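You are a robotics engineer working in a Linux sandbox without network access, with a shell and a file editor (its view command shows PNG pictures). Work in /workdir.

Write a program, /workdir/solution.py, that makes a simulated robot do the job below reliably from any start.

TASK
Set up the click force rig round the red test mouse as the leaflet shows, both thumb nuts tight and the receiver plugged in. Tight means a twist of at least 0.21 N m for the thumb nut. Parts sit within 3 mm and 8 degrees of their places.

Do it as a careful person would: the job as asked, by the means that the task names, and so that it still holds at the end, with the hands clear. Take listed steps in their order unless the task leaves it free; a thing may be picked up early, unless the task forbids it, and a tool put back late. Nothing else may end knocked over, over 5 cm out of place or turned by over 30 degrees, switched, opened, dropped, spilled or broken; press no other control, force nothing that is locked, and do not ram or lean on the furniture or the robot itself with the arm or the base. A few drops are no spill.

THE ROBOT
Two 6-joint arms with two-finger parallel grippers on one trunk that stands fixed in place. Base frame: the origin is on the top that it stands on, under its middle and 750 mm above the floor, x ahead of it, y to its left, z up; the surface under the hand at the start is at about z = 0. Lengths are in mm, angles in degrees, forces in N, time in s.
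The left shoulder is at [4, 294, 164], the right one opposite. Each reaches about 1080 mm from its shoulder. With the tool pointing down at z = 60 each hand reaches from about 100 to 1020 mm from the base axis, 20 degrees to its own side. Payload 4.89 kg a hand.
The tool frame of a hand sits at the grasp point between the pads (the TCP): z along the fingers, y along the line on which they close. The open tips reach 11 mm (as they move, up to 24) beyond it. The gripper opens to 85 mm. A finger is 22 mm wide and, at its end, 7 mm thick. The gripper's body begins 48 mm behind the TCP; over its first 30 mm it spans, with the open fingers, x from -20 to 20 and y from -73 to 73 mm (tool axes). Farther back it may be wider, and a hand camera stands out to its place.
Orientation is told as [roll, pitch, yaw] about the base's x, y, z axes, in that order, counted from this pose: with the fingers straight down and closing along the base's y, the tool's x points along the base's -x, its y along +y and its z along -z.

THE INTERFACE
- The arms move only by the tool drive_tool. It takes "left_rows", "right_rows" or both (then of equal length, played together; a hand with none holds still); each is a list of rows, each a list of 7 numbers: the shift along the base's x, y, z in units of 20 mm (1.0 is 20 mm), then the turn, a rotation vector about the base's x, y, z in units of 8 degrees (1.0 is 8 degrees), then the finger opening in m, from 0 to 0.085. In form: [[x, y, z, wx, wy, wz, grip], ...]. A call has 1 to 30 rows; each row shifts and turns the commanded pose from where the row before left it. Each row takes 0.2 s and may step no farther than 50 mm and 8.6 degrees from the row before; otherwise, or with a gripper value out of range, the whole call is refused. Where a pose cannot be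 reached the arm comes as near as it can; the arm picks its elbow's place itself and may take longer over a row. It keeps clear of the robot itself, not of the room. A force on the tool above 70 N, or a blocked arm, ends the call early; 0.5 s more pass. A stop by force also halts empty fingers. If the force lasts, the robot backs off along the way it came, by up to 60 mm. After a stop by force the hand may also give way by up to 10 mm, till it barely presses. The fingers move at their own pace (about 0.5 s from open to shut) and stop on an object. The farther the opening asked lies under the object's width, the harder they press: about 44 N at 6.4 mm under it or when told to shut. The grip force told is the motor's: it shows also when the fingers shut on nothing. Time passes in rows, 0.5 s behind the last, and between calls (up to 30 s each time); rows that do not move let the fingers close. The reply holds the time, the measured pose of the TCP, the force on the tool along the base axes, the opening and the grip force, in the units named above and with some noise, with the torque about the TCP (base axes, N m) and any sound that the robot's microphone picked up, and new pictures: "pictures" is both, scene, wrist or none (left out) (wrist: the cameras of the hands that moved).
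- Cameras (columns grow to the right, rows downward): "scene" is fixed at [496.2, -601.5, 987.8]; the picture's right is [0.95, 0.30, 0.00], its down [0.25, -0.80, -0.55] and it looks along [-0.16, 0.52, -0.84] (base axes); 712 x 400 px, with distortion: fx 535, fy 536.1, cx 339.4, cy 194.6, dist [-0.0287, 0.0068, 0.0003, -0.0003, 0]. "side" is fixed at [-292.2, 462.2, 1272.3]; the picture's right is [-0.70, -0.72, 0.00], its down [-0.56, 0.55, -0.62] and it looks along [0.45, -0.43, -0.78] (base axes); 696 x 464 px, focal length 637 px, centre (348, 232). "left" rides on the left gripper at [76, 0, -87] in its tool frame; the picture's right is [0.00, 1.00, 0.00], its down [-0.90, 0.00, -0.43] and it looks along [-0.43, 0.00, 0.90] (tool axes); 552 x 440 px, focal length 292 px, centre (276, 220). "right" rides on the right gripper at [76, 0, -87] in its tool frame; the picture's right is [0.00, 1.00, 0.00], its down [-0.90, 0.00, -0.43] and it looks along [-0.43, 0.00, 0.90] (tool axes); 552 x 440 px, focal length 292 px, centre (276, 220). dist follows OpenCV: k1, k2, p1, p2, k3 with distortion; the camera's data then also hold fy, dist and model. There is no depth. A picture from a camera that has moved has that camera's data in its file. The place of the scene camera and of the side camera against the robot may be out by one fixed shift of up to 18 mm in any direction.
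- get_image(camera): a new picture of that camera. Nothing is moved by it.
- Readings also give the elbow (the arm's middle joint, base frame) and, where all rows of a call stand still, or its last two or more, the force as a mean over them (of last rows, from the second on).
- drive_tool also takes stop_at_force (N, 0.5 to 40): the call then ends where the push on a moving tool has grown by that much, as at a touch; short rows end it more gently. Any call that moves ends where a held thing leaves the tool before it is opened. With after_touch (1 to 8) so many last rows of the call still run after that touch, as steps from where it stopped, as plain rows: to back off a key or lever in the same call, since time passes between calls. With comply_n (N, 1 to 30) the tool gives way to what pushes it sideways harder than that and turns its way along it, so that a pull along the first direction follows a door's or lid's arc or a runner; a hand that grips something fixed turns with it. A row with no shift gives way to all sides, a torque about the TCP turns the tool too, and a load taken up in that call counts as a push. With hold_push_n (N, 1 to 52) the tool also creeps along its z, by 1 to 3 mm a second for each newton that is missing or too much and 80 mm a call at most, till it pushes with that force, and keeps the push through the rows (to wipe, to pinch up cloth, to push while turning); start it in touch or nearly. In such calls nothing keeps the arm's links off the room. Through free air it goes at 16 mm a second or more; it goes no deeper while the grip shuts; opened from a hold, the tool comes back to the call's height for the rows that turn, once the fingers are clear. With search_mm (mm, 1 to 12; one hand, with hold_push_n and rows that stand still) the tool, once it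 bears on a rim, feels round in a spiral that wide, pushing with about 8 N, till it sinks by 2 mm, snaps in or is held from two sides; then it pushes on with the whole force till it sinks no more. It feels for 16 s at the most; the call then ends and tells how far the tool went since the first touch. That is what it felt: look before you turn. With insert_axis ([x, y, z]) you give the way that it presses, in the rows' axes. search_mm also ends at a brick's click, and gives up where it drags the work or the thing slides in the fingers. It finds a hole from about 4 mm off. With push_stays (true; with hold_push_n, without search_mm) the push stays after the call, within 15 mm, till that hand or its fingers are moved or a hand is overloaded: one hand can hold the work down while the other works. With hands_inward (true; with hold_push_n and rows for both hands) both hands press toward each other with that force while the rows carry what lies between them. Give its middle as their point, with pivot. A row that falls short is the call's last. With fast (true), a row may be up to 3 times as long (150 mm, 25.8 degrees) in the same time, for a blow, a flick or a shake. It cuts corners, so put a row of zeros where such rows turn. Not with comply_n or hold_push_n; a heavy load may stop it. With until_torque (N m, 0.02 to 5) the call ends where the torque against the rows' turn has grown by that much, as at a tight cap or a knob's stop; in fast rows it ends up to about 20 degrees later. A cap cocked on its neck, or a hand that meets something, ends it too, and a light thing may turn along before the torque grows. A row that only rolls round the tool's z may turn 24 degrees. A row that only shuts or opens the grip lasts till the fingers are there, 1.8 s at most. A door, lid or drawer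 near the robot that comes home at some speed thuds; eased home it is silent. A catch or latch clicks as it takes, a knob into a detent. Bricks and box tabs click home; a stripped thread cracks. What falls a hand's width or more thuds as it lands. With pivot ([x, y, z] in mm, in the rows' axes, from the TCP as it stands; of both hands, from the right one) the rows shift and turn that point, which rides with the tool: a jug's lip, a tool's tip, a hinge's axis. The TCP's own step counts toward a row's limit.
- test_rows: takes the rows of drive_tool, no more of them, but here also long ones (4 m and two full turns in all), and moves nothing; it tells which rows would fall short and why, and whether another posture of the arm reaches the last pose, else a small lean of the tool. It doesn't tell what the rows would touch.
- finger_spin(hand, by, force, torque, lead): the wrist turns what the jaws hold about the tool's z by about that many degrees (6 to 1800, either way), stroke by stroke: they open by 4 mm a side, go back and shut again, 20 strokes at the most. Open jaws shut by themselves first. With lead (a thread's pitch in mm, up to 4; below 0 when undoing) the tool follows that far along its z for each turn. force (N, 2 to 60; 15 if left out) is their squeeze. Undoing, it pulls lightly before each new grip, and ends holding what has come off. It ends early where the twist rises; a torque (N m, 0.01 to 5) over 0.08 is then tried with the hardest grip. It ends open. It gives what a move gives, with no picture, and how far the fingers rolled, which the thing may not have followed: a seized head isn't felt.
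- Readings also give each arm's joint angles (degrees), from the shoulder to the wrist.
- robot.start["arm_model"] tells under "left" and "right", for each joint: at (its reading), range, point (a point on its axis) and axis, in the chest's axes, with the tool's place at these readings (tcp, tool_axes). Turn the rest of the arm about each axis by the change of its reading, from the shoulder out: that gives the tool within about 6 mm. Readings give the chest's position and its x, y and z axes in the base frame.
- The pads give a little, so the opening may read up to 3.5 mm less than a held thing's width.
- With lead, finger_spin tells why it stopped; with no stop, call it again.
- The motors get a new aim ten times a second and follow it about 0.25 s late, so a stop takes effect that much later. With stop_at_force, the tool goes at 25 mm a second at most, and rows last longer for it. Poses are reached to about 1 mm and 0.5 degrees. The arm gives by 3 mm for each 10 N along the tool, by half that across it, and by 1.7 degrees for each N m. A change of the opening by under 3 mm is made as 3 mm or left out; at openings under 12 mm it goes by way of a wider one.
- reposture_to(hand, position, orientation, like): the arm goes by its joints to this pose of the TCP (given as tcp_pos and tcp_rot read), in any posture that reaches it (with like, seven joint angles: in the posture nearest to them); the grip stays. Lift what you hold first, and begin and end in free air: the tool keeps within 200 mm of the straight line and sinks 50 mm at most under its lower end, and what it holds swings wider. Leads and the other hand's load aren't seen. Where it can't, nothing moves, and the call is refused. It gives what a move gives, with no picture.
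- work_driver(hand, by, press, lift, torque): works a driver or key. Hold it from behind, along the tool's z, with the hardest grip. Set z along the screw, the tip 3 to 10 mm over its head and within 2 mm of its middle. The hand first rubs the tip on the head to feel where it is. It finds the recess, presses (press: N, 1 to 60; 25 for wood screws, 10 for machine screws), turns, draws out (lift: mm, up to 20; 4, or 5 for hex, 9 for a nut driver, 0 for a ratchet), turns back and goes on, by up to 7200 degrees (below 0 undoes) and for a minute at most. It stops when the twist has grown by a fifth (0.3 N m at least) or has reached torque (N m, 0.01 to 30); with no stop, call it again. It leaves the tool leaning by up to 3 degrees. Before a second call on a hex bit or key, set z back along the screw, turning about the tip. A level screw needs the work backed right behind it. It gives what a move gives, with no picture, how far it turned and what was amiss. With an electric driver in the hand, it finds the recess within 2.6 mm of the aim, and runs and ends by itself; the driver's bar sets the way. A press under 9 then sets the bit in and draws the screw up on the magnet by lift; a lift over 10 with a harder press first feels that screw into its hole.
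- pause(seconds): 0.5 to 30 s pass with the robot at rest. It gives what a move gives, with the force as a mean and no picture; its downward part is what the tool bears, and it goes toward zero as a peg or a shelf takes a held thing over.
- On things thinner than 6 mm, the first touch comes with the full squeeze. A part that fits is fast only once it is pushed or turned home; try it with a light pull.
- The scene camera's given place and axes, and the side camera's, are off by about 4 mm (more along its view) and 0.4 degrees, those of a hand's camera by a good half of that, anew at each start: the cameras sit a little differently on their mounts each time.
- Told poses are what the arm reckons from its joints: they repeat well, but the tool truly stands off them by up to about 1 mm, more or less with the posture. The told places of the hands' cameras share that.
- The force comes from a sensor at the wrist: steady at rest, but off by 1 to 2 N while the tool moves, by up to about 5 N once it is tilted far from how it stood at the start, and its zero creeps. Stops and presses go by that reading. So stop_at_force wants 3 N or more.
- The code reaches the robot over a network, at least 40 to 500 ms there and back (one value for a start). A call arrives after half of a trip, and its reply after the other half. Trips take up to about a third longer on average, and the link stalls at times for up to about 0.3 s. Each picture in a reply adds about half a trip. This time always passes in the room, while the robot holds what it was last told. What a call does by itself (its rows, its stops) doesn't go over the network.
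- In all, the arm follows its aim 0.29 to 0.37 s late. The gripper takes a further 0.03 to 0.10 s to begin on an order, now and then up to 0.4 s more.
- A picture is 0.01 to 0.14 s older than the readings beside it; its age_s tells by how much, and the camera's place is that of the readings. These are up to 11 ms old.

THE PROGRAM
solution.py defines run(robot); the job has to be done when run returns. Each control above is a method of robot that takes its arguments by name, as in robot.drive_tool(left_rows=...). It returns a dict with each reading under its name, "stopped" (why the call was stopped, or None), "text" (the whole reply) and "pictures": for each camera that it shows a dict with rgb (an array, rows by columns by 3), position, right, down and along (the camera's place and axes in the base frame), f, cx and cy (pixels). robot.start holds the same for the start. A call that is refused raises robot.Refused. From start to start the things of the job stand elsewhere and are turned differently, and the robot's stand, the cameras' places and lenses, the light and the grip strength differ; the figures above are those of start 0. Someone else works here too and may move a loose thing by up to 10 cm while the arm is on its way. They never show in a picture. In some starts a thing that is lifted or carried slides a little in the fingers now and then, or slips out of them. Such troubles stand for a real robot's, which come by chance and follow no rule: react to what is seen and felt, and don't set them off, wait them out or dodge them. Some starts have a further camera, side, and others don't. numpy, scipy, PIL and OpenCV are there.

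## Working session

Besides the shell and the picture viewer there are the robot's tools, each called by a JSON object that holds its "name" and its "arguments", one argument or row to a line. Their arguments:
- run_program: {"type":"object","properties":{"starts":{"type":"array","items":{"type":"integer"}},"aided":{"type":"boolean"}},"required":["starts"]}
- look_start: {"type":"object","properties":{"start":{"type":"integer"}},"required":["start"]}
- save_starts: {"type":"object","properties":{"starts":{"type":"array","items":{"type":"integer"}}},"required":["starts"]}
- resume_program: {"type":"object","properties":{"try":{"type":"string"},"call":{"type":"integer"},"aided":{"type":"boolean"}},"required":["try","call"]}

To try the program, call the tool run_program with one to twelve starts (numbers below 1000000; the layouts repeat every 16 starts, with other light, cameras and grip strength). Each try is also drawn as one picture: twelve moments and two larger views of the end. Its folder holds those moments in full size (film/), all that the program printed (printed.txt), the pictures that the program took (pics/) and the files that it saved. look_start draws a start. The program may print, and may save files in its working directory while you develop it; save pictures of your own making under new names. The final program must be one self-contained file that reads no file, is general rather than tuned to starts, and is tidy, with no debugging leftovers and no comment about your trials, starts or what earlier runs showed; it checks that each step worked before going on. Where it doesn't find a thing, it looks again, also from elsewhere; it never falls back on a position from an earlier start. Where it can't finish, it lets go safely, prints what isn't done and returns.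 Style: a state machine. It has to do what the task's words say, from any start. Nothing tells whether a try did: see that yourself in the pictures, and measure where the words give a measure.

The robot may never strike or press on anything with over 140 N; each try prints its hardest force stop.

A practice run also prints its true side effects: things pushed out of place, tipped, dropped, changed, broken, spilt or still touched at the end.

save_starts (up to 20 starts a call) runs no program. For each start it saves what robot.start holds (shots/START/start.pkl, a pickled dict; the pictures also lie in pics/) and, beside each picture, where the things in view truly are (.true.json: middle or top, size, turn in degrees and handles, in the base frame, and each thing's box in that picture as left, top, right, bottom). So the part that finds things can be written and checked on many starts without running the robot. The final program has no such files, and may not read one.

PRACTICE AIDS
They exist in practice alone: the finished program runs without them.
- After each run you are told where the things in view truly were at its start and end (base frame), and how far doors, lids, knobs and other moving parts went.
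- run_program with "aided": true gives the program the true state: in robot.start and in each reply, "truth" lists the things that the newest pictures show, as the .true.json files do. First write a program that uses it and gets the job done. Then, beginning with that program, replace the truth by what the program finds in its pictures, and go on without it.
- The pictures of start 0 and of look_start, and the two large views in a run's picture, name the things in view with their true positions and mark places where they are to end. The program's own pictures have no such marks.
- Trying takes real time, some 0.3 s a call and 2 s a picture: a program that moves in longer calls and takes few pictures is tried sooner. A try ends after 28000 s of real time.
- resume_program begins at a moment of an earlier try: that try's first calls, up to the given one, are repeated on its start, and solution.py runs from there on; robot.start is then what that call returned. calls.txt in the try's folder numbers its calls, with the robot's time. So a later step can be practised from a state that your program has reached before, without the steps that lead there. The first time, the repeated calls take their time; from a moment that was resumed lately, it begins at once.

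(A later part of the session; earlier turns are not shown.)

```bash
cd /workdir; ls; wc -l src/*; cat build.sh; cat src/70_job.py
```

```text
__pycache__
build.sh
d1.py
dev.py
ed.py
g1.py
k2.npy
m1.py
m2.py
m3.py
m4.py
m5.py
m6.py
m7.py
m8.py
m9.py
meas.py
mk.py
mont.py
nb.sh
nt.sh
o.png
p1.py
pics
runs
scenes
shots
slid.py
solution.py
src
src_old
start0
t1.py
top.py
v
x1.py
x2.py
x3.py
xlib.py
xrec.py
    95 src/10_geometry.py
    98 src/20_body.py
   207 src/30_shapes.py
   263 src/40_vision.py
    84 src/45_finding.py
   201 src/47_scene.py
   245 src/50_hand.py
   226 src/60_planning.py
   146 src/65_crew.py
   431 src/70_job.py
  1996 total
cd /workdir; cat src/*.py xrec.py > solution.py; [ -n "$1" ] && echo "RESUME=('$1',$2)" >> solution.py; [ -n "$3" ] && cat $3 >> solution.py; python -m py_compile solution.py
# ---------------------------------------------------------------------------- the job

def tool_for(hand, goal):
    """The tool pose, turned as little as may be, that brings the hand's load to the goal."""
    held, part = hand.aim @ hand.grip, PARTS[hand.load.kind]
    tilt = np.cross(held[:3, 2], goal[:3, 2])
    held = turn(unit(tilt), np.degrees(np.arctan2(np.linalg.norm(tilt), held[:3, 2] @ goal[:3, 2]))) @ held
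    if part.symmetry:
        held = held @ turn(Z, wrapped(rotation_between(held, goal) @ goal[:3, 2], part.symmetry))
    held[:3, 3] = goal[:3, 3]
    return held @ inverse(hand.grip)


class Job:
    """A state machine: each state is a method that returns the next state, or None at the end."""
    PATIENCE = 14  # setbacks at one step before the job is given up

    def __init__(self, robot):
        self.robot, self.scene, self.steps = robot, Scene(), leaflet_steps()
        self.arms = Arms(robot, self.scene)
        self.step, self.plan, self.hand = self.steps[0], None, self.arms.hands[0]
        self.goal, self.mouth, self.last_seen = None, None, None
        self.surveyed = False

    def run(self):
        state = self.survey
        while state:
            note(self, state.__name__)  # DEV
            try:
                following = state()
            except (Trouble, self.robot.Refused) as trouble:
                print(f"{self.step.name}: {trouble}")
                note(self, 'TROUBLE', trouble)  # DEV
                self.step.failures += 1
                following = {self.give_up: self.finish, self.finish: None}.get(state, self.recover)
            exhausted = self.step.failures >= self.PATIENCE and state not in (self.give_up, self.finish)
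            state = self.give_up if exhausted else following
        undone = [step.name for step in self.steps if not step.part]
        print("Not done: " + ", ".join(undone) if undone else "The rig is set up.")

    @property
    def seat(self):
        return self.scene.fittings["plate"].pose @ self.step.seat

    def planner(self, thing):
        return Planner(self.scene, self.arms.hands, thing)

    # ------------------------------------------------------------------------ finding the parts

    def survey(self):
        """Finds the plate and the leaflet, calibrates the hands' cameras on the plate, and lists the loose parts."""
        hands, fittings = self.arms.hands, self.scene.fittings
        for hand in hands:
            hand.move(raised(hand.aim, max(340 - hand.aim[2, 3], 0)))
        self.arms.rest_both()
        views = {hand: self.arms.look_round(hand, self.step.failures) for hand in hands}
        both = sum(views.values(), [])
        plate, leaflet = find_by_holes("plate", PIN_HOLES, PLATE_TOP, both), find_leaflet(both)
        if not (plate and leaflet):
            raise Trouble(f"the {'leaflet' if plate else 'base plate'} is not in sight")
        fittings.update(plate=plate, leaflet=leaflet)
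        for hand in hands[::-1]:
            views[hand] += self.arms.calibrate(hand)
            views[hand] += self.arms.look_from(hand, [tool_pose(apply(leaflet.pose, (50, 280 * hand.outward, 240)), 0, 10)])
            for view in views[hand]:
                view.place(hand.camera.mount_error)
                view.mask_robot()
        both = sum(views.values(), [])
        fittings["leaflet"] = find_leaflet(both) or leaflet
        self.scene.update(both)
        self.surveyed, self.last_seen = True, plate.centre
        note(self, ' '.join(f'{t.kind[:4]}{t.score:.2f}' for t in sorted(self.scene.things, key=lambda t: t.kind)))  # DEV
        return self.choose

    def choose(self):
        """Takes up the leaflet's next open step, and picks a part and a plan for it."""
        open_steps = [step for step in self.steps if not step.part]
        if not open_steps:
            return self.inspect
        self.step = open_steps[0]
        if self.step.touched:
            return self.verify
        for thing in sorted(self.scene.loose_of(self.step.kind), key=lambda thing: thing.failures / 4 - thing.score):
            self.plan, self.last_seen = self.planner(thing).plan(self.seat), thing.centre
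            if self.plan:
                return self.approach
        return self.search

    def search(self):
        """Looks for a part: where one was last seen, then from high over the bench, then closely all over it."""
        known, attempt = self.scene.loose_of(self.step.kind), self.step.failures
        spots = sorted(np.mgrid[40:640:140, -560:561:160, 0:1].reshape(3, -1).T,
                       key=lambda spot: np.linalg.norm(spot - self.last_seen))
        looks = itertools.chain((self.arms.look_at(self.last_seen, 170, 40 * attempt + turned) for turned in (-90, 90)),
                                (self.arms.look_round(hand, attempt) for hand in (self.hand, self.hand.other)),
                                (self.arms.look_at(spot, 150, 40 * attempt) for spot in spots))
        self.step.failures += 0.5
        for views in looks:
            self.scene.update(views)
            if any(all(distance(thing.pose, old.pose) > 8 for old in known) for thing in self.scene.loose_of(self.step.kind)):
                return self.choose
        self.step.failures += 4
        self.step.touched = True
        return self.choose

    # ------------------------------------------------------------------------ taking and carrying

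    def approach(self):
        """Brings the hand over the part, and makes sure from there that the plan still fits."""
        plan, hand = self.plan, self.plan.hand
        note(self, ' plan', hand.side, plan.thing.centre, plan.pick.pose[:3, 3], plan.grip[:3, 3], plan.seats, plan.cost, plan.pick.opening)  # DEV
        self.come_over()
        self.scene.update([hand.look()])
        thing = self.scene.nearest(plan.thing, 15)
        if thing is None:
            raise Trouble("the part is no longer where it was seen")
        again = self.planner(thing).plan(self.seat)
        if again is None:
            raise Trouble("there is no room to take the part")
        note(self, ' seen', thing.centre - plan.thing.centre, thing.score, thing.tilt)  # DEV
        self.plan = again
        if again.hand is hand and np.linalg.norm(rotation_between(plan.pick.pose, again.pick.pose)) < 20:
            return self.grasp
        self.step.failures += 0.5
        return self.approach

    def come_over(self):
        plan = self.plan
        self.hand, self.last_seen = plan.hand, plan.thing.centre
        self.hand.opening = plan.pick.opening
        poses = raised(plan.pick.pose, Planner.HOVER), plan.pick.pose
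        if not (self.arms.reach(self.hand, *poses, plan.put.pose) or self.arms.reach(self.hand, *poses)):
            self.hand.unreachable.append(plan.pick.pose)
            raise Trouble("no clear way leads to the part")

    def take_hold(self):
        plan, hand = self.plan, self.hand
        thing, hand.opening = plan.thing, plan.pick.opening
        thing.failures += 1
        hand.settle(raised(plan.pick.pose, Planner.HOVER - 12))
        if hand.feel(plan.pick.pose, 8, step=4):
            raise Trouble("the fingers met something on their way down")
        hand.set_fingers(plan.hold.width - 9)
        note(self, ' shut', hand.gap, plan.hold.width, hand.pose[:3, 3] - plan.pick.pose[:3, 3], hand.force, hand.reply[hand.side + '_finger_force'])  # DEV
        if not plan.hold.fills(hand.gap):
            raise Trouble("the fingers did not close on the part")
        view = hand.look()
        thing.pose = view.tool @ plan.grip
        thing.pose[2, 3] = (plan.pick.pose @ plan.grip)[2, 3]
        free = sliding(unit(np.cross(view.tool[:3, 1], Z))) + (turning(thing, Z) if thing.shape.radius > 30 else [])
        found = fit(thing, [view], free, 2, self.scene.things)
        hand.load, hand.grip = thing, inverse(view.tool) @ found.pose
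        self.scene.loose.remove(thing)
        note(self, ' grip', hand.grip[:3, 3] - plan.grip[:3, 3], found.score, found.edges)  # DEV

    def grasp(self):
        self.take_hold()
        self.hand.move(raised(self.hand.aim, Planner.HOVER), step=12)
        return self.carry

    def carry(self):
        plan, hand = self.plan, self.hand
        self.goal = plan.put.pose @ plan.grip
        height = max(self.step.depth + 18, 56 - self.goal[2, 3]) if plan.seats else Planner.HOVER
        if not self.arms.reach(hand, raised(plan.put.pose, height), plan.put.pose):
            hand.unreachable.append(plan.put.pose)
            raise Trouble("no clear way leads to the part's place")
        return self.align

    def align(self):
        """Looks from just over the part's place at how the part lies in the hand, and where exactly it has to go."""
        hand, step = self.hand, self.step
        views = self.arms.look_twice(hand)
        if not self.plan.hold.fills(hand.gap):
            raise Trouble("the part is no longer in the hand")
        before, hand.grip = hand.grip, grip_in(hand, views)
        if np.abs(apply(hand.grip - before, hand.load.shape.points)).max() > 3:
            raise Trouble("the part has slid in the fingers")
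        for view in views:
            view.clear[view.silhouette([Thing(hand.load.kind, view.tool @ hand.grip)], margin=3)] = 0
        if not self.plan.seats:
            self.scene.update(views)
            return self.set_down
        rig = rig_in(self.scene, views)
        self.goal = rig @ step.seat
        self.mouth = raised(self.goal, step.depth)
        if step.guide:
            ideal = rig @ step.guide.seat
            guide = part_on(ideal, step.guide, self.scene, views)
            if guide is None:
                raise Trouble(f"the {step.guide.name} does not show in its place")
            others = [thing for thing in self.scene.things if thing is not step.guide.part]
            found = fit(guide, views, sliding(X, Y, Z), 0, others, within=(self.mouth[:3, 3], 32))
            self.mouth[:3, 3] = apply(found.pose @ inverse(ideal), self.mouth[:3, 3])
            note(self, ' guide', self.mouth[:3, 3] - raised(self.goal, step.depth)[:3, 3], found.pose[:3, 3] - ideal[:3, 3], found.score, found.edges)  # DEV
            self.goal = raised(self.mouth, -step.depth)
        if step.delicate:
            self.goal = self.guide_axis(rig, views) @ step.seat
        return self.enter

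    def guide_axis(self, rig, views):
        """The rig's pose, shifted by what the step's hole in the bridge is off its place."""
        bridge = next(step for step in self.steps if step.kind == "bridge")
        found = part_on(rig @ bridge.seat, bridge, self.scene, views)
        if found is None:
            raise Trouble("the bridge does not show in its place")
        hole = (*self.step.seat[:2, 3], 66)
        return shift(apply(found.pose @ inverse(bridge.seat), hole) - apply(rig, hole)) @ rig

    # ------------------------------------------------------------------------ putting in place

    def set_down(self):
        hand = self.hand
        home = tool_for(hand, self.goal)
        hand.settle(raised(home, 45))
        if hand.feel(raised(home, 8), 6, 4):
            hand.unreachable.append(self.plan.put.pose)
            raise Trouble("something is in the way on the bench")
        hand.feel(raised(home, -3), 3.5, 0.7)
        note(self, ' down', hand.pose[:3, 3] - home[:3, 3], hand.force)  # DEV
        return self.release

    def enter(self):
        """Starts the part into its hole or onto its post; a plunger is too easily pushed over to feel round on."""
        hand, step = self.hand, self.step
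        mouth, step.touched = tool_for(hand, self.mouth), True
        self.plan.tries += 1
        entered, ahead = min(4.0, (step.depth - step.short) / 2), unit(np.cross(mouth[:3, 1], Z))
        for offset in (0, 1.2, -1.2, 2.4, -2.4) if step.delicate else (0,):
            entry = shift(offset * ahead) @ mouth
            hand.move(raised(entry, 14))
            hand.settle(raised(entry, 4))
            caught = hand.feel(raised(entry, -6), 3 if step.delicate else 5, 0.6 if step.delicate else 1.0)
            note(self, ' in', caught, hand.pose[:3, 3] - mouth[:3, 3], hand.force)  # DEV
            if not caught or hand.pose[2, 3] < mouth[2, 3] - entered:
                return self.lower
        if not step.delicate:
            hand.press(6)
            note(self, ' search', hand.pose[:3, 3] - mouth[:3, 3], hand.force, said(hand))  # DEV
            if hand.pose[2, 3] < mouth[2, 3] - entered:
                self.goal = shift((hand.pose - mouth)[:3, 3] * (1, 1, 0)) @ self.goal
                return self.lower
        raise Trouble("the part does not go in")

    def lower(self):
        hand, step = self.hand, self.step
        home = tool_for(hand, raised(self.goal, step.short))
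        caught = hand.pose[2, 3] > home[2, 3] + 6 and hand.feel(raised(home, 3), 5, 2.5)
        if not caught and hand.pose[2, 3] > home[2, 3] + 0.5:
            hand.feel(raised(home, 0 if step.delicate else -3), 3.5, 0.7)
        note(self, ' down', caught, hand.pose[:3, 3] - home[:3, 3], hand.force)  # DEV
        if hand.pose[2, 3] > home[2, 3] + 1.8 and not (step.delicate or step.kind == "receiver"):
            hand.press(6)
            note(self, ' press', hand.pose[:3, 3] - home[:3, 3], hand.force, said(hand))  # DEV
        return {"nut": self.tighten, "receiver": self.plug_in}.get(step.kind, self.release)

    def plug_in(self):
        """Pushes the receiver home; it is fast if it snaps in, or else if it withstands a light pull."""
        hand = self.hand
        hand.press(28)
        note(self, ' plug', hand.pose[:3, 3] - tool_for(hand, self.goal)[:3, 3], hand.force, said(hand))  # DEV
        if "snap" not in hand.heard:
            if not hand.feel(raised(hand.aim, 5), 3, 0.3):
                raise Trouble("the receiver does not catch in its socket")
            hand.press(28)
        self.step.fastened = True
        return self.release

    def tighten(self):
        hand = self.hand
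        hand.load = None
        for _ in range(3):
            stopped = hand.spin(by=1440, force=20, torque=NUT_TORQUE, lead=THREAD_PITCH)
            note(self, ' spin', hand.pose[:3, 3], hand.gap, said(hand))  # DEV
            if stopped:
                break
        if "rose to the torque" not in stopped:
            raise Trouble("the nut did not come tight")
        self.step.fastened = True
        return self.release

    def release(self):
        hand, plan = self.hand, self.plan
        hand.load = None
        hand.set_fingers(max(plan.put.opening, hand.opening))
        hand.move(raised(hand.aim, Planner.HOVER), step=12)
        if plan.seats:
            return self.verify
        self.scene.loose.append(Thing(plan.thing.kind, self.goal))
        self.scene.update([hand.look()])
        self.step.failures += 0.5
        return self.choose

    # ------------------------------------------------------------------------ checking

    def verify(self):
        """Looks at the step's seat: the part is in place, or it needs another touch, or it is not there."""
        step, spot = self.step, apply(self.seat, SHAPES[self.step.kind].centre)
        part, hand = None, self.hand
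        for turned in (0, 70, -70):
            if turned or np.linalg.norm(hand.aim[:3, 3] - spot - Planner.HOVER * Z) > 50:
                hand = self.arms.hover(spot, tool_pose((0, 0, 80)), turned + 40 * step.failures) or hand
            views = self.arms.look_twice(hand)
            seat = rig_in(self.scene, views) @ step.seat
            part = part_on(seat, step, self.scene, views) or part
            if part and sits(part, seat) and (step.fastened or step.kind not in ("nut", "receiver")):
                step.part = Thing(step.kind, self.seat)
                self.scene.build(step.part)
                return self.choose
            if part and turned:
                self.goal, self.mouth = seat, part.pose
                return self.adjust
        step.touched = False
        self.scene.update(views)
        return self.choose

    def pinches(self, axis):
        """Two tool poses at right angles that take the plunger's axis between the pads, clear of the other plunger."""
        width = PARTS[self.step.kind].holds[0].width
        away = np.sign(self.step.seat[1, 3]) * axis[:3, 1]
        poses = [axis @ tool_pose((0, 0, 48 + tip_reach(width)), yaw) for yaw in (45, 135, 225, 315)]
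        return np.array([pose @ shift(5 * np.sign(pose[:3, 0] @ away), 0, 0) for pose in poses])

    def true_up(self):
        """Stands a plunger upright in its loose guide, by pinching it, or the weight on it, from two sides in turn."""
        step = self.step
        plunger, width = step if step.kind == "plunger" else step.guide, PARTS[step.kind].holds[0].width
        hand, axis = plunger.trued if step is not plunger else (self.hand, self.seat)
        self.hand, hand.opening = hand, width + 16
        costs = [stance.cost for stance in self.planner(Thing(step.kind, self.seat)).stances(self.pinches(axis), width, (8,), [hand])[hand]]
        costs = self.planner(Thing(step.kind, self.seat)).arm_costs(hand, self.pinches(axis), width)
        first = int(np.argmin(costs + np.roll(costs, -1)))
        for index in sorted((first, (first + 1) % 4), key=lambda index: costs[index]):
            if not self.arms.reach(hand, raised(self.pinches(axis)[index], 40)):
                raise Trouble("no clear way leads to the plunger")
            if not plunger.trued:
                views = self.arms.look_twice(hand)
                axis = self.guide_axis(rig_in(self.scene, views), views) @ step.seat
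                plunger.trued = hand, axis
            pose = self.pinches(axis)[index]
            hand.settle(raised(pose, 30))
            if hand.feel(pose, 4, 3):
                raise Trouble("the fingers met something on their way down")
            hand.settle(pose)
            hand.pinch(width - (4 if step is plunger else 1))
            note(self, ' pinch', hand.gap, (inverse(pose) @ hand.pose)[:3, 3], hand.force, hand.reply[hand.side + '_finger_force'])  # DEV
            hand.pinch(width + 16)
            hand.move(raised(pose, 40), step=10)
        return self.verify

    def adjust(self):
        """Takes hold again of a part that is on its seat, but not home, not straight or not fast."""
        step, middle = self.step, SHAPES[self.step.kind].centre
        step.failures += 1
        part = Thing(step.kind, shift(apply(self.mouth, middle) - apply(self.goal, middle)) @ self.goal)
        self.scene.forget_at(part)
        plan = self.planner(part).plan_to_seat(self.goal)
        if plan is None:
            raise Trouble("there is no room to set the part right")
        self.plan = plan
        self.scene.loose.append(part)
        self.come_over()
        self.take_hold()
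        above = max(self.hand.load.pose[2, 3] - self.goal[2, 3], 0) + 2 * step.delicate
        self.hand.feel(raised(tool_for(self.hand, self.goal), above), 5, 0.7)
        return self.lower

    def inspect(self):
        """Looks over the finished rig from both sides, and takes up again any step whose part is out of place."""
        plate, sitting = self.scene.fittings["plate"], set()
        for turned in (-90, 0, 90):
            hand = self.arms.hover(plate.centre, tool_pose((10, 0, 125)), turned)
            views = self.arms.look_twice(hand or self.hand)
            rig = rig_in(self.scene, views)
            for step in set(self.steps) - sitting:
                part = step.kind in ON_SHOW and part_on(rig @ step.seat, step, self.scene, views)
                if step.kind not in ON_SHOW or (part and sits(part, rig @ step.seat)):
                    sitting.add(step)
            if len(sitting) == len(self.steps):
                return self.finish
        for step in set(self.steps) - sitting:
            self.scene.built.remove(step.part)
            step.part, step.failures = None, step.failures + 3
        return self.choose

    # ------------------------------------------------------------------------ setbacks and the end

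    def recover(self):
        """Backs straight up; a part still in the hand gets a new plan, by way of the bench after two vain tries."""
        hand, plan, step = self.hand, self.plan, self.step
        reply = self.robot.pause(seconds=1.5)
        for each in self.arms.hands:
            each.read(reply)
        if not self.surveyed:
            return self.survey
        if hand.load and plan.hold.fills(hand.gap):
            clear = self.seat[2, 3] + step.depth + 18 if distance(hand.load.pose, self.seat) < 100 else 0
            lift = max(clear, 56) - lowest(hand.load.pose[None], hand.load.shape.boxes)[0]
            if not hand.feel(raised(hand.aim, max(lift, 1)), 15, 4):
                if plan.tries >= 2 and step.kind == "receiver":
                    step.seat = step.seat @ turn(Z, 180)
                again = self.planner(hand.load).replan(plan, self.seat if plan.seats and plan.tries < 2 else None)
                self.plan = again or plan
                return self.carry if again else self.give_up
        if hand.load:
            self.last_seen, hand.load = hand.pose[:3, 3], None
            step.touched |= np.linalg.norm((hand.pose - self.seat)[:2, 3]) < 60
        if plan:
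            hand.set_fingers(max(plan.hold.width + 7, hand.gap + 4, hand.opening))
        for each in self.arms.hands:
            if Space(self.scene).travel_room(each, [each.aim])[2:4].min() < -2:
                each.feel(raised(each.aim, Planner.HOVER), 15, 5)
        self.scene.update([hand.look()])
        return self.choose

    def give_up(self):
        """Lowers what the hand still holds till it bears on something, and lets go."""
        hand = self.hand
        if hand.load:
            plan = self.planner(hand.load).replan(self.plan, None)
            if plan:
                self.arms.reach(hand, raised(plan.put.pose, Planner.HOVER))
            hand.feel(raised(hand.aim, -hand.aim[2, 3]), 4, 2)
            hand.load = None
            hand.set_fingers(hand.gap + 10)
        if hand.aim[2, 3] < 150:
            hand.feel(raised(hand.aim, Planner.HOVER), 15, 5)
        return self.finish

    def finish(self):
        self.arms.rest_both()
```

```bash
cd /workdir; cat src/50_hand.py src/65_crew.py
```

```text
# ---------------------------------------------------------------------------- one hand

class Hand:
    """Drives one arm, and keeps its commanded pose (aim), its latest readings and what it holds (load, grip)."""
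    PARKS = ((50, 350, 340), (25, 420, 400), (0, 460, 420), (75, 350, 340), (-20, 460, 420))  # swing, reach, height

    def __init__(self, robot, side):
        self.robot, self.side, self.other = robot, side, None
        self.linkage = Linkage(robot.start["arm_model"][side], robot.start["chest position"])
        self.outward, self.camera = -self.linkage.sense, Camera()
        self.load, self.grip = None, None
        self.read(robot.start)
        self.aim, self.opening = self.pose, WIDE_OPEN
        self.parks = [shift(self.linkage.foot * (1, 1, 0)) @ turn(Z, self.outward * swing)
                      @ tool_pose((out, -self.outward * Linkage.SIDESTEP, height)) for swing, out, height in self.PARKS]
        self.parked_balls = [self.balls(park) for park in self.parks]
        self.unreachable = []

    def read(self, reply):
        self.reply = reply
        self.pose = shift(reply[self.side + "_tcp_pos"])
        told = Rotation.from_euler("xyz", reply[self.side + "_tcp_rot"], degrees=True)
        self.pose[:3, :3] = told.as_matrix() @ np.diag([-1.0, 1.0, -1.0])
        self.gap = float(np.clip(reply[self.side + "_finger_gap"], 0, WIDE_OPEN))
        self.force = np.array(reply.get(self.side + "_mean force", reply[self.side + "_force"]), float)
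        self.heard = reply.get("text", "").partition("heard:")[2].partition("\n")[0]
        if self.load:
            self.load.pose = self.pose @ self.grip

    def balls(self, pose=None, limbs=("shoulder", "upper", "fore", "wrist", "hand")):
        solved = self.linkage.solve((self.pose if pose is None else pose)[None], self.gap)[1]
        return np.vstack([solved[limb][0] for limb in limbs])

    def line(self, start, end, step=30.0):
        """Poses one row apart, rolling the way round that the last joint allows."""
        tilt = np.cross(start[:3, 2], end[:3, 2])
        tilt = unit(tilt) * np.degrees(np.arctan2(np.linalg.norm(tilt), start[:3, 2] @ end[:3, 2]))
        roll = rotation_between(turn(tilt) @ start, end) @ end[:3, 2]

        def spaced(roll):
            count = int(np.ceil(max(distance(start, end) / step, np.hypot(np.linalg.norm(tilt), roll) / 8.3, 1)))
            poses = np.array([turn(tilt, k / count) @ start @ turn(Z, roll * k / count) for k in range(count + 1)])
            poses[:, :3, 3] = np.linspace(start[:3, 3], end[:3, 3], count + 1)
            return poses

        poses = spaced(roll)
        last_joint = np.unwrap(self.linkage.solve(poses, 0)[0][:, 5], period=360)
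        surplus = 360 * np.round(last_joint[-1] / 360)
        return list((spaced(roll - self.linkage.sense * surplus) if surplus else poses)[1:])

    def rows(self, poses):
        return {self.side + "_rows": [[*((end[:3, 3] - start[:3, 3]) / 20).tolist(),
                                       *(rotation_between(start, end) / 8).tolist(), self.opening / 1000]
                                      for start, end in zip([self.aim, *poses], poses)]}

    def drive(self, poses, look=False, **options):
        """Plays the poses as rows; returns False where the arm ended before the last."""
        for first in range(0, len(poses), 30):
            batch = poses[first:first + 30]
            if look and first + 30 >= len(poses):
                options["pictures"] = "wrist"
            self.read(self.robot.drive_tool(**self.rows(batch), **options))
            if self.reply["stopped"] or "out of reach" in self.reply["text"]:
                self.aim = self.pose
                return False
            self.aim = batch[-1]
        return True

    def follow(self, poses):
        if not self.drive(poses):
            raise Trouble(f"the {self.side} arm stopped on its way: {self.reply['stopped'] or 'out of reach'}")

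    def move(self, pose, step=30.0):
        self.follow(self.line(self.aim, pose, step))

    def settle(self, pose):
        """Moves to the pose, and takes out what the readings say that the arm stays off it."""
        self.move(pose)
        for _ in range(2):
            if distance(self.pose, pose) > 0.35 or np.linalg.norm(rotation_between(self.pose, pose)) > 0.3:
                self.aim = self.pose
                self.move(pose)

    def feel(self, pose, force, step=1.5):
        """Creeps toward the pose; returns whether something stopped the hand."""
        return not self.drive(self.line(self.aim, pose, step), stop_at_force=force)

    def press(self, force):
        """Pushes the load straight down, feeling round for its way if it bears on a rim."""
        self.drive([self.aim] * 4, hold_push_n=force, search_mm=3, insert_axis=[0, 0, -1])
        self.aim = self.pose

    def spin(self, **arguments):
        """Turns what is between the fingers; returns why that stopped early, if it did."""
        self.read(self.robot.finger_spin(hand=self.side, **arguments))
        self.aim, self.opening = self.pose, self.gap
        return self.reply["stopped"] or ""

    def set_fingers(self, opening):
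        self.opening = float(np.clip(opening, 0, WIDE_OPEN))
        self.drive([self.aim] * 2)

    def pinch(self, opening):
        """Like set_fingers, but slowly enough not to knock over what is balanced between the fingers."""
        rows = [[0.0] * 6 + [gap / 1000] for gap in np.linspace(self.opening, opening, int(abs(self.opening - opening) / 3) + 1)[1:]]
        self.opening = opening
        self.read(self.robot.drive_tool(**{self.side + "_rows": rows + rows[-1:]}))

    def look(self):
        picture = self.robot.get_image(camera=self.side)["pictures"][self.side]
        balls = np.vstack([self.balls(limbs=("shoulder", "upper", "fore")), self.other.balls(), MAST_POLE])
        view = View(picture, self.camera, self.pose[:3, 3], self.gap, balls)
        if self.load:
            self.load.pose = view.tool @ self.grip
        return view


# ---------------------------------------------------------------------------- keeping clear

def extents(poses, boxes):
    """Lowest and highest corners, poses by boxes, of the upright boxes round the boxes that each pose carries."""
    middles = np.einsum("nij,bj->nbi", poses[:, :3, :3], boxes.mean(axis=1)) + poses[:, None, :3, 3]
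    halves = np.einsum("nij,bj->nbi", np.abs(poses[:, :3, :3]), (boxes[:, 1] - boxes[:, 0]) / 2)
    return middles - halves, middles + halves


def lowest(poses, boxes):
    return extents(poses, boxes)[0][..., 2].min(axis=1)


def least_distance(points, poses, boxes, limit):
    """For each pose, how near the points come to the boxes that it carries, up to the limit."""
    def between(points, lows, highs):
        low, high = lows.reshape(-1, 3).min(axis=0) - limit, highs.reshape(-1, 3).max(axis=0) + limit
        for axis in (2, 1, 0):
            points = points[(points[:, axis] > low[axis]) & (points[:, axis] < high[axis])]
        return points

    least = np.full(len(poses), float(limit))
    for first in range(0, len(poses), 6):
        batch = slice(first, first + 6)
        lows, highs = extents(poses[batch], boxes)
        around = between(points, lows, highs)
        for index, (low, high) in enumerate(boxes if len(around) else ()):
            near = between(around, lows[:, index], highs[:, index])
            if len(near):
                local = (near - poses[batch, None, :3, 3]) @ poses[batch, :3, :3]
                over = np.maximum(np.abs(local - (low + high) / 2) - (high - low) / 2, 0)
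                least[batch] = np.minimum(least[batch], np.sqrt(np.einsum("npi,npi->np", over, over).min(axis=1)))
    return least


class Space:
    """Tells how much room an arm has among the things as they are now, and finds ways through them."""
    BERTH, CRUISE = 14.0, 52.0

    def __init__(self, scene, leave_out=None):
        self.leaflet = scene.fittings.get("leaflet")
        self.skin = np.vstack([apply(thing.pose, thing.shape.skin) for thing in scene.things if thing is not leave_out])
        self.tall = cKDTree(self.skin[self.skin[:, 2] > 45][::5])

    def arm_room(self, hand, poses, gap, others):
        """For each pose, the room to spare: to the arm's limits, itself and tall things, then to each other arm pose."""
        joints, limbs = hand.linkage.solve(poses, gap)
        low, high = hand.linkage.limits.T
        body, arm, tip, whole = (np.concatenate([limbs[name] for name in names], axis=1) for names in (
            ("shoulder", "upper"), ("fore", "wrist"), ("wrist", "hand"), ("upper", "fore", "wrist", "hand")))
        room = [4 * np.minimum(joints - low - 6, high - joints - 6).min(axis=1), 4 * (joints[:, 2] - 22),
                4 * (68 - np.abs(joints[:, 4] - 90)), ball_gap(tip, body) - 43, ball_gap(limbs["hand"], limbs["fore"]) - 10,
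                ball_gap(whole, MAST_POLE) - 22, (arm[..., 2] - arm[..., 3]).min(axis=1) - 60,
                (self.tall.query(arm[..., :3], distance_upper_bound=90)[0] - arm[..., 3]).min(axis=1) - 12]
        if self.leaflet:
            room.append(BENCH_DEPTH - (apply(inverse(self.leaflet.pose), tip[..., :3])[..., 0] + tip[..., 3]).max(axis=1))
        return np.array([np.min(room, axis=0)] + [ball_gap(whole, balls) - 40 for balls in others])

    def finger_room(self, poses, width, opening):
        """For each pose, how near the hand comes to other things while it comes down and shuts."""
        boxes = hand_boxes(opening)
        skin = self.skin[self.skin[:, 2] > lowest(poses, hand_boxes(width)).min() - 1.2]
        room = [least_distance(skin, poses, hand_boxes(width)[:4], 10.0), lowest(poses, boxes[4:]) - 4,
                least_distance(self.skin, poses, boxes[-4:], 14.0) - 4]
        return np.min(room + [least_distance(skin, raised(poses, lift), boxes, 10.0) for lift in (0, 28, 56)], axis=0)

    def travel_room(self, hand, poses):
        """The room to spare for moving at speed: well off all things, and higher than any loose part stands."""
        poses = np.array(poses)
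        room = list(self.arm_room(hand, poses, hand.gap, [hand.other.balls()]))
        moving = [(poses, hand_boxes(hand.gap))] + ([(poses @ hand.grip, hand.load.shape.boxes)] if hand.load else [])
        for carriers, boxes in moving:
            room += [least_distance(self.skin, carriers, boxes, self.BERTH) - self.BERTH, lowest(carriers, boxes) - self.CRUISE]
        return np.array(room)

    def waypoints(self, hand, start, goal):
        """Poses that a way might lead through: over its ends, and scattered between them."""
        random, floor = np.random.default_rng(0), max(start[2, 3], goal[2, 3])
        poses = [raised(pose, floor + lift - pose[2, 3]) for pose in (start, goal) for lift in (1, 25, 50, 85, 130, 200)]
        for spread in np.geomspace(25, 200, 70):
            share = random.choice([0, 1, random.random()])
            point = start[:3, 3] * (1 - share) + goal[:3, 3] * share + random.normal(0, spread, 3)
            point = np.clip(point, (120, -620, min(start[2, 3], goal[2, 3])), (620, 620, 420))
            like = start if random.random() > share else goal
            poses.append(shift(point - like[:3, 3]) @ like if random.random() < 0.7
                         else tool_pose(point, hand.linkage.easy_yaw(point) + random.uniform(-120, 120)))
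        return np.array(poses)

    def route(self, hand, goal):
        """The rows of a low and short way to the goal that nowhere has less room than its ends, or None."""
        ends = self.travel_room(hand, [hand.aim, goal])
        if ends[:2, 1].min() < -6 or ends[2, 1] < 0.5 - self.BERTH:
            return None
        needed = np.minimum(ends.min(axis=1, keepdims=True), 0) - 0.4
        direct = hand.line(hand.aim, goal)
        if (self.travel_room(hand, direct) >= needed).all():
            return direct
        nodes = self.waypoints(hand, hand.aim, goal)
        nodes = np.array([hand.aim, goal, *nodes[(self.travel_room(hand, nodes) >= needed).all(axis=0)]])
        points, rolls = nodes[:, :3, 3], hand.linkage.solve(nodes, hand.gap)[0][:, 5]
        costs = np.linalg.norm((points[:, None] - points) * (1, 1, 2), axis=2) + 0.5 * np.abs(rolls[:, None] - rolls) + 15
        legs = {}
        while len(legs) < 250:
            before, way = dijkstra(costs, indices=0, return_predecessors=True)[1], [1]
            while way[0] > 0:
                way.insert(0, before[way[0]])
            if way[0] < 0:
                break
            for leg in zip(way, way[1:]):
                if leg not in legs:
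                    legs[leg] = hand.line(*nodes[list(leg)])
                    blocked = (self.travel_room(hand, legs[leg]) < needed).any(axis=0)
                    if blocked.any():
                        costs += 40 * (costs > 0) * passes_near(points, legs[leg][blocked.argmax()][:3, 3], 25)
                        costs[leg] = 0
                        break
            else:
                return [pose for leg in zip(way, way[1:]) for pose in legs[leg]]
        return None


def passes_near(points, spot, radius):
    """For each pair of points, whether the line between them passes within the radius of the spot."""
    lines, offsets = points - points[:, None], (spot - points)[:, None]
    share = np.clip((lines * offsets).sum(axis=2) / ((lines ** 2).sum(axis=2) + 1e-9), 0, 1)
    return np.linalg.norm(offsets - share[..., None] * lines, axis=2) < radius


# ---------------------------------------------------------------------------- both arms together

class Arms:
    """Moves the two hands about the scene without touching anything, and looks with their cameras."""

    def __init__(self, robot, scene):
        self.scene, self.hands = scene, [Hand(robot, side) for side in ("left", "right")]
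        self.hands[0].other, self.hands[1].other = self.hands[::-1]

    def go(self, hand, goal):
        """Moves the hand along a clear way; returns False where there is none."""
        poses = [goal] if np.allclose(hand.aim, goal) else Space(self.scene).route(hand, goal)
        if poses:
            hand.follow(poses)
        return bool(poses)

    def rest(self, hand):
        return np.allclose(hand.aim, hand.parks[0]) or self.go(hand, hand.parks[0])

    def rest_both(self):
        for hand in self.hands * 2:
            self.rest(hand)

    def reach(self, hand, goal, *later):
        """Like go, but first parks the other arm if it is in the way of the goal or of the later poses."""
        other = hand.other
        own, stay, *room = Space(self.scene).arm_room(hand, np.array([goal, *later]), hand.gap,
                                                      [other.balls(), *other.parked_balls]).min(axis=1)
        if own < -6:
            return False
        if stay > (0 if other.aim[2, 3] > 300 else 150) and self.go(hand, goal):
            return True
        for index in np.argsort(-np.minimum(room, 30), kind="stable"):
            if room[index] > 0:
                parked = self.go(other, other.parks[index]) or (self.rest(hand) and self.go(other, other.parks[index]))
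                if parked and self.go(hand, goal):
                    return True
        return False

    def hover(self, spot, tool, turned=0.0):
        """Brings a hand into the tool pose, given from the spot, at any yaw; returns that hand, or None."""
        for hand in sorted(self.hands, key=lambda hand: np.linalg.norm(hand.aim[:3, 3] - spot)):
            for yaw in hand.linkage.easy_yaw(spot) + turned + np.array([0, 60, -60, 120, -120, 180]):
                if self.reach(hand, upright(spot, yaw) @ tool):
                    return hand
        return None

    def look_at(self, spot, height, turned=0.0):
        """A view of the spot from above, in a list; an empty one where no hand gets there."""
        hand = self.hover(spot * (1, 1, 0), tool_pose((60, 0, height), 0, 10), turned)
        return [hand.look()] if hand else []

    def look_from(self, hand, poses):
        return [hand.look() for pose in poses if self.go(hand, pose)]

    def look_twice(self, hand):
        """Two views from near the hand's pose, which together tell depth."""
        middle, views = hand.aim, []
        for pose in (middle @ shift(0, -28, 0), middle @ shift(0, 28, 0), middle, raised(middle, 30)):
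            if len(views) < 2:
                views += self.look_from(hand, [pose])
        return views

    def look_round(self, hand, attempt=0):
        """Views of the hand's half of the bench, from other places at each attempt."""
        side, swerve = hand.outward, 25 * np.sin(2.4 * attempt)
        self.rest(hand.other)
        return self.look_from(hand, [tool_pose((x - abs(swerve), side * y + swerve, 260), side * yaw + swerve, 10)
                                     for x, y, yaw in ((330, 470, 90), (330, 260, 90), (150, 110, 0), (340, 40, 0))])

    def calibrate(self, hand):
        """Learns how the hand's camera sits, and with that the plate's pose; returns the views taken."""
        plate = self.scene.fittings["plate"]
        self.rest(hand.other)
        yaws = hand.linkage.easy_yaw(plate.centre) + np.array([-135, -45, 45, 135])
        views = self.look_from(hand, [upright(plate.pose[:3, 3], yaw) @ tool_pose((40, 0, height))
                                      for yaw, height in zip(yaws, (150, 120, 150, 120))])
        if len(views) < 2:
            raise Trouble(f"the {hand.side} hand does not get over the base plate")
        for _ in range(2):
            hand.camera.mount_error, pose, misfit = calibrated_mount(plate, views)
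            plate.pose = upright(pose[:3, 3], heading(pose[:3, 0]))
            for view in views:
                view.mask_robot()
        note(self, 'calib', hand.side, len(views), hand.camera.mount_error, pose[:3, 3], round(misfit, 2))  # DEV
        return views


# ---------------------------------------------------------------------------- close looks

def rig_in(scene, views):
    """The rig's pose as these views have it: the arm's readings are off by a little, differently in each posture."""
    plate = scene.fittings["plate"]
    found = fit(plate, views, sliding(X, Y, Z) + turning(plate, Z), 1.5, scene.things)
    note(None, ' rig', found.pose[:3, 3] - plate.pose[:3, 3], rotation_between(plate.pose, found.pose)[2], found.score, found.edges)  # DEV
    if found.score < 0.2:
        raise Trouble("the base plate does not show where it was")
    return found.pose


def part_on(seat, step, scene, views):
    """The step's part as it shows on its seat or on the way down to it, or None."""
    others, best = [thing for thing in scene.things if thing is not step.part], None
    for lift in (0, *np.arange(step.depth, 2, -4.5)):
        thing = Thing(step.kind, raised(seat, lift))
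        tilts = turning(thing, X, Y)
        spins = turning(thing, Z) if PARTS[step.kind].symmetry else []
        for freedoms, reach in ((tilts + sliding(Z) if step.kind == "plunger" else sliding(X, Y, Z / 2), 4),
                                (sliding(X, Y, Z) + tilts + spins, 0), (sliding(X, Y, Z) + tilts + spins, 0)):
            found = fit(thing, views, freedoms, reach, others, stiffness=2.0)
            thing.pose = found.pose
        painted = max(view.painted_share(thing, others) for view in views)
        thing.score = found.score * painted * min(1.0, found.edges / 40) - (0.1 if lift else 0.0)
        if best is None or thing.score > best.score:
            best = thing
        if best.score > 0.6:
            break
    note(None, ' on', step.kind, best.centre - apply(seat, best.shape.centre), best.tilt, best.score)  # DEV
    return best if best.score > 0.42 else None


def sits(part, seat):
    """Whether the part is in its place. Only a weight has the play to be just outside it, so it gets a margin."""
    off = part.centre - apply(seat, part.shape.centre)
    askew = np.linalg.norm(rotation_between(seat, part.pose)) if PARTS[part.kind].symmetry else part.tilt
    return np.hypot(*off[:2]) < (2.3 if part.kind == "weight" else 3) and abs(off[2]) < 3 and askew < 8


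def grip_in(hand, views):
    """The load's pose in the tool frame as the views have it; the known one unless another fits clearly better."""
    tool = views[-1].tool
    views = [view.moved_with_hand(views[-1]) for view in views]
    load = Thing(hand.load.kind, tool @ hand.grip)
    across, closing, along = tool[:3, :3].T
    slack = sliding(across, closing, along) + turning(load, across, closing, along)
    scores = {}
    for name, freedoms, reach, handicap in (("still", [], 0, 0.0), ("sunk", sliding(Z), 12, 0.12),
                                            ("swung", sliding(Z) + turning(load, closing), 10, 0.18),
                                            ("moved", sliding(across, along) + turning(load, closing), 7, 0.22)):
        pose = fit(load, views, freedoms, reach).pose if freedoms else load.pose
        scores[name] = fit(Thing(load.kind, pose), views, slack, 0, stiffness=150).score - handicap, pose
    best = max(scores, key=lambda name: scores[name][0])
    note(None, ' held', best, np.array([score for score, _ in scores.values()]), (inverse(tool) @ scores[best][1] - hand.grip)[:3, 3], rotation_between(load.pose, scores[best][1]) @ closing)  # DEV
    return hand.grip if best == "still" else inverse(tool) @ scores[best][1]
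```

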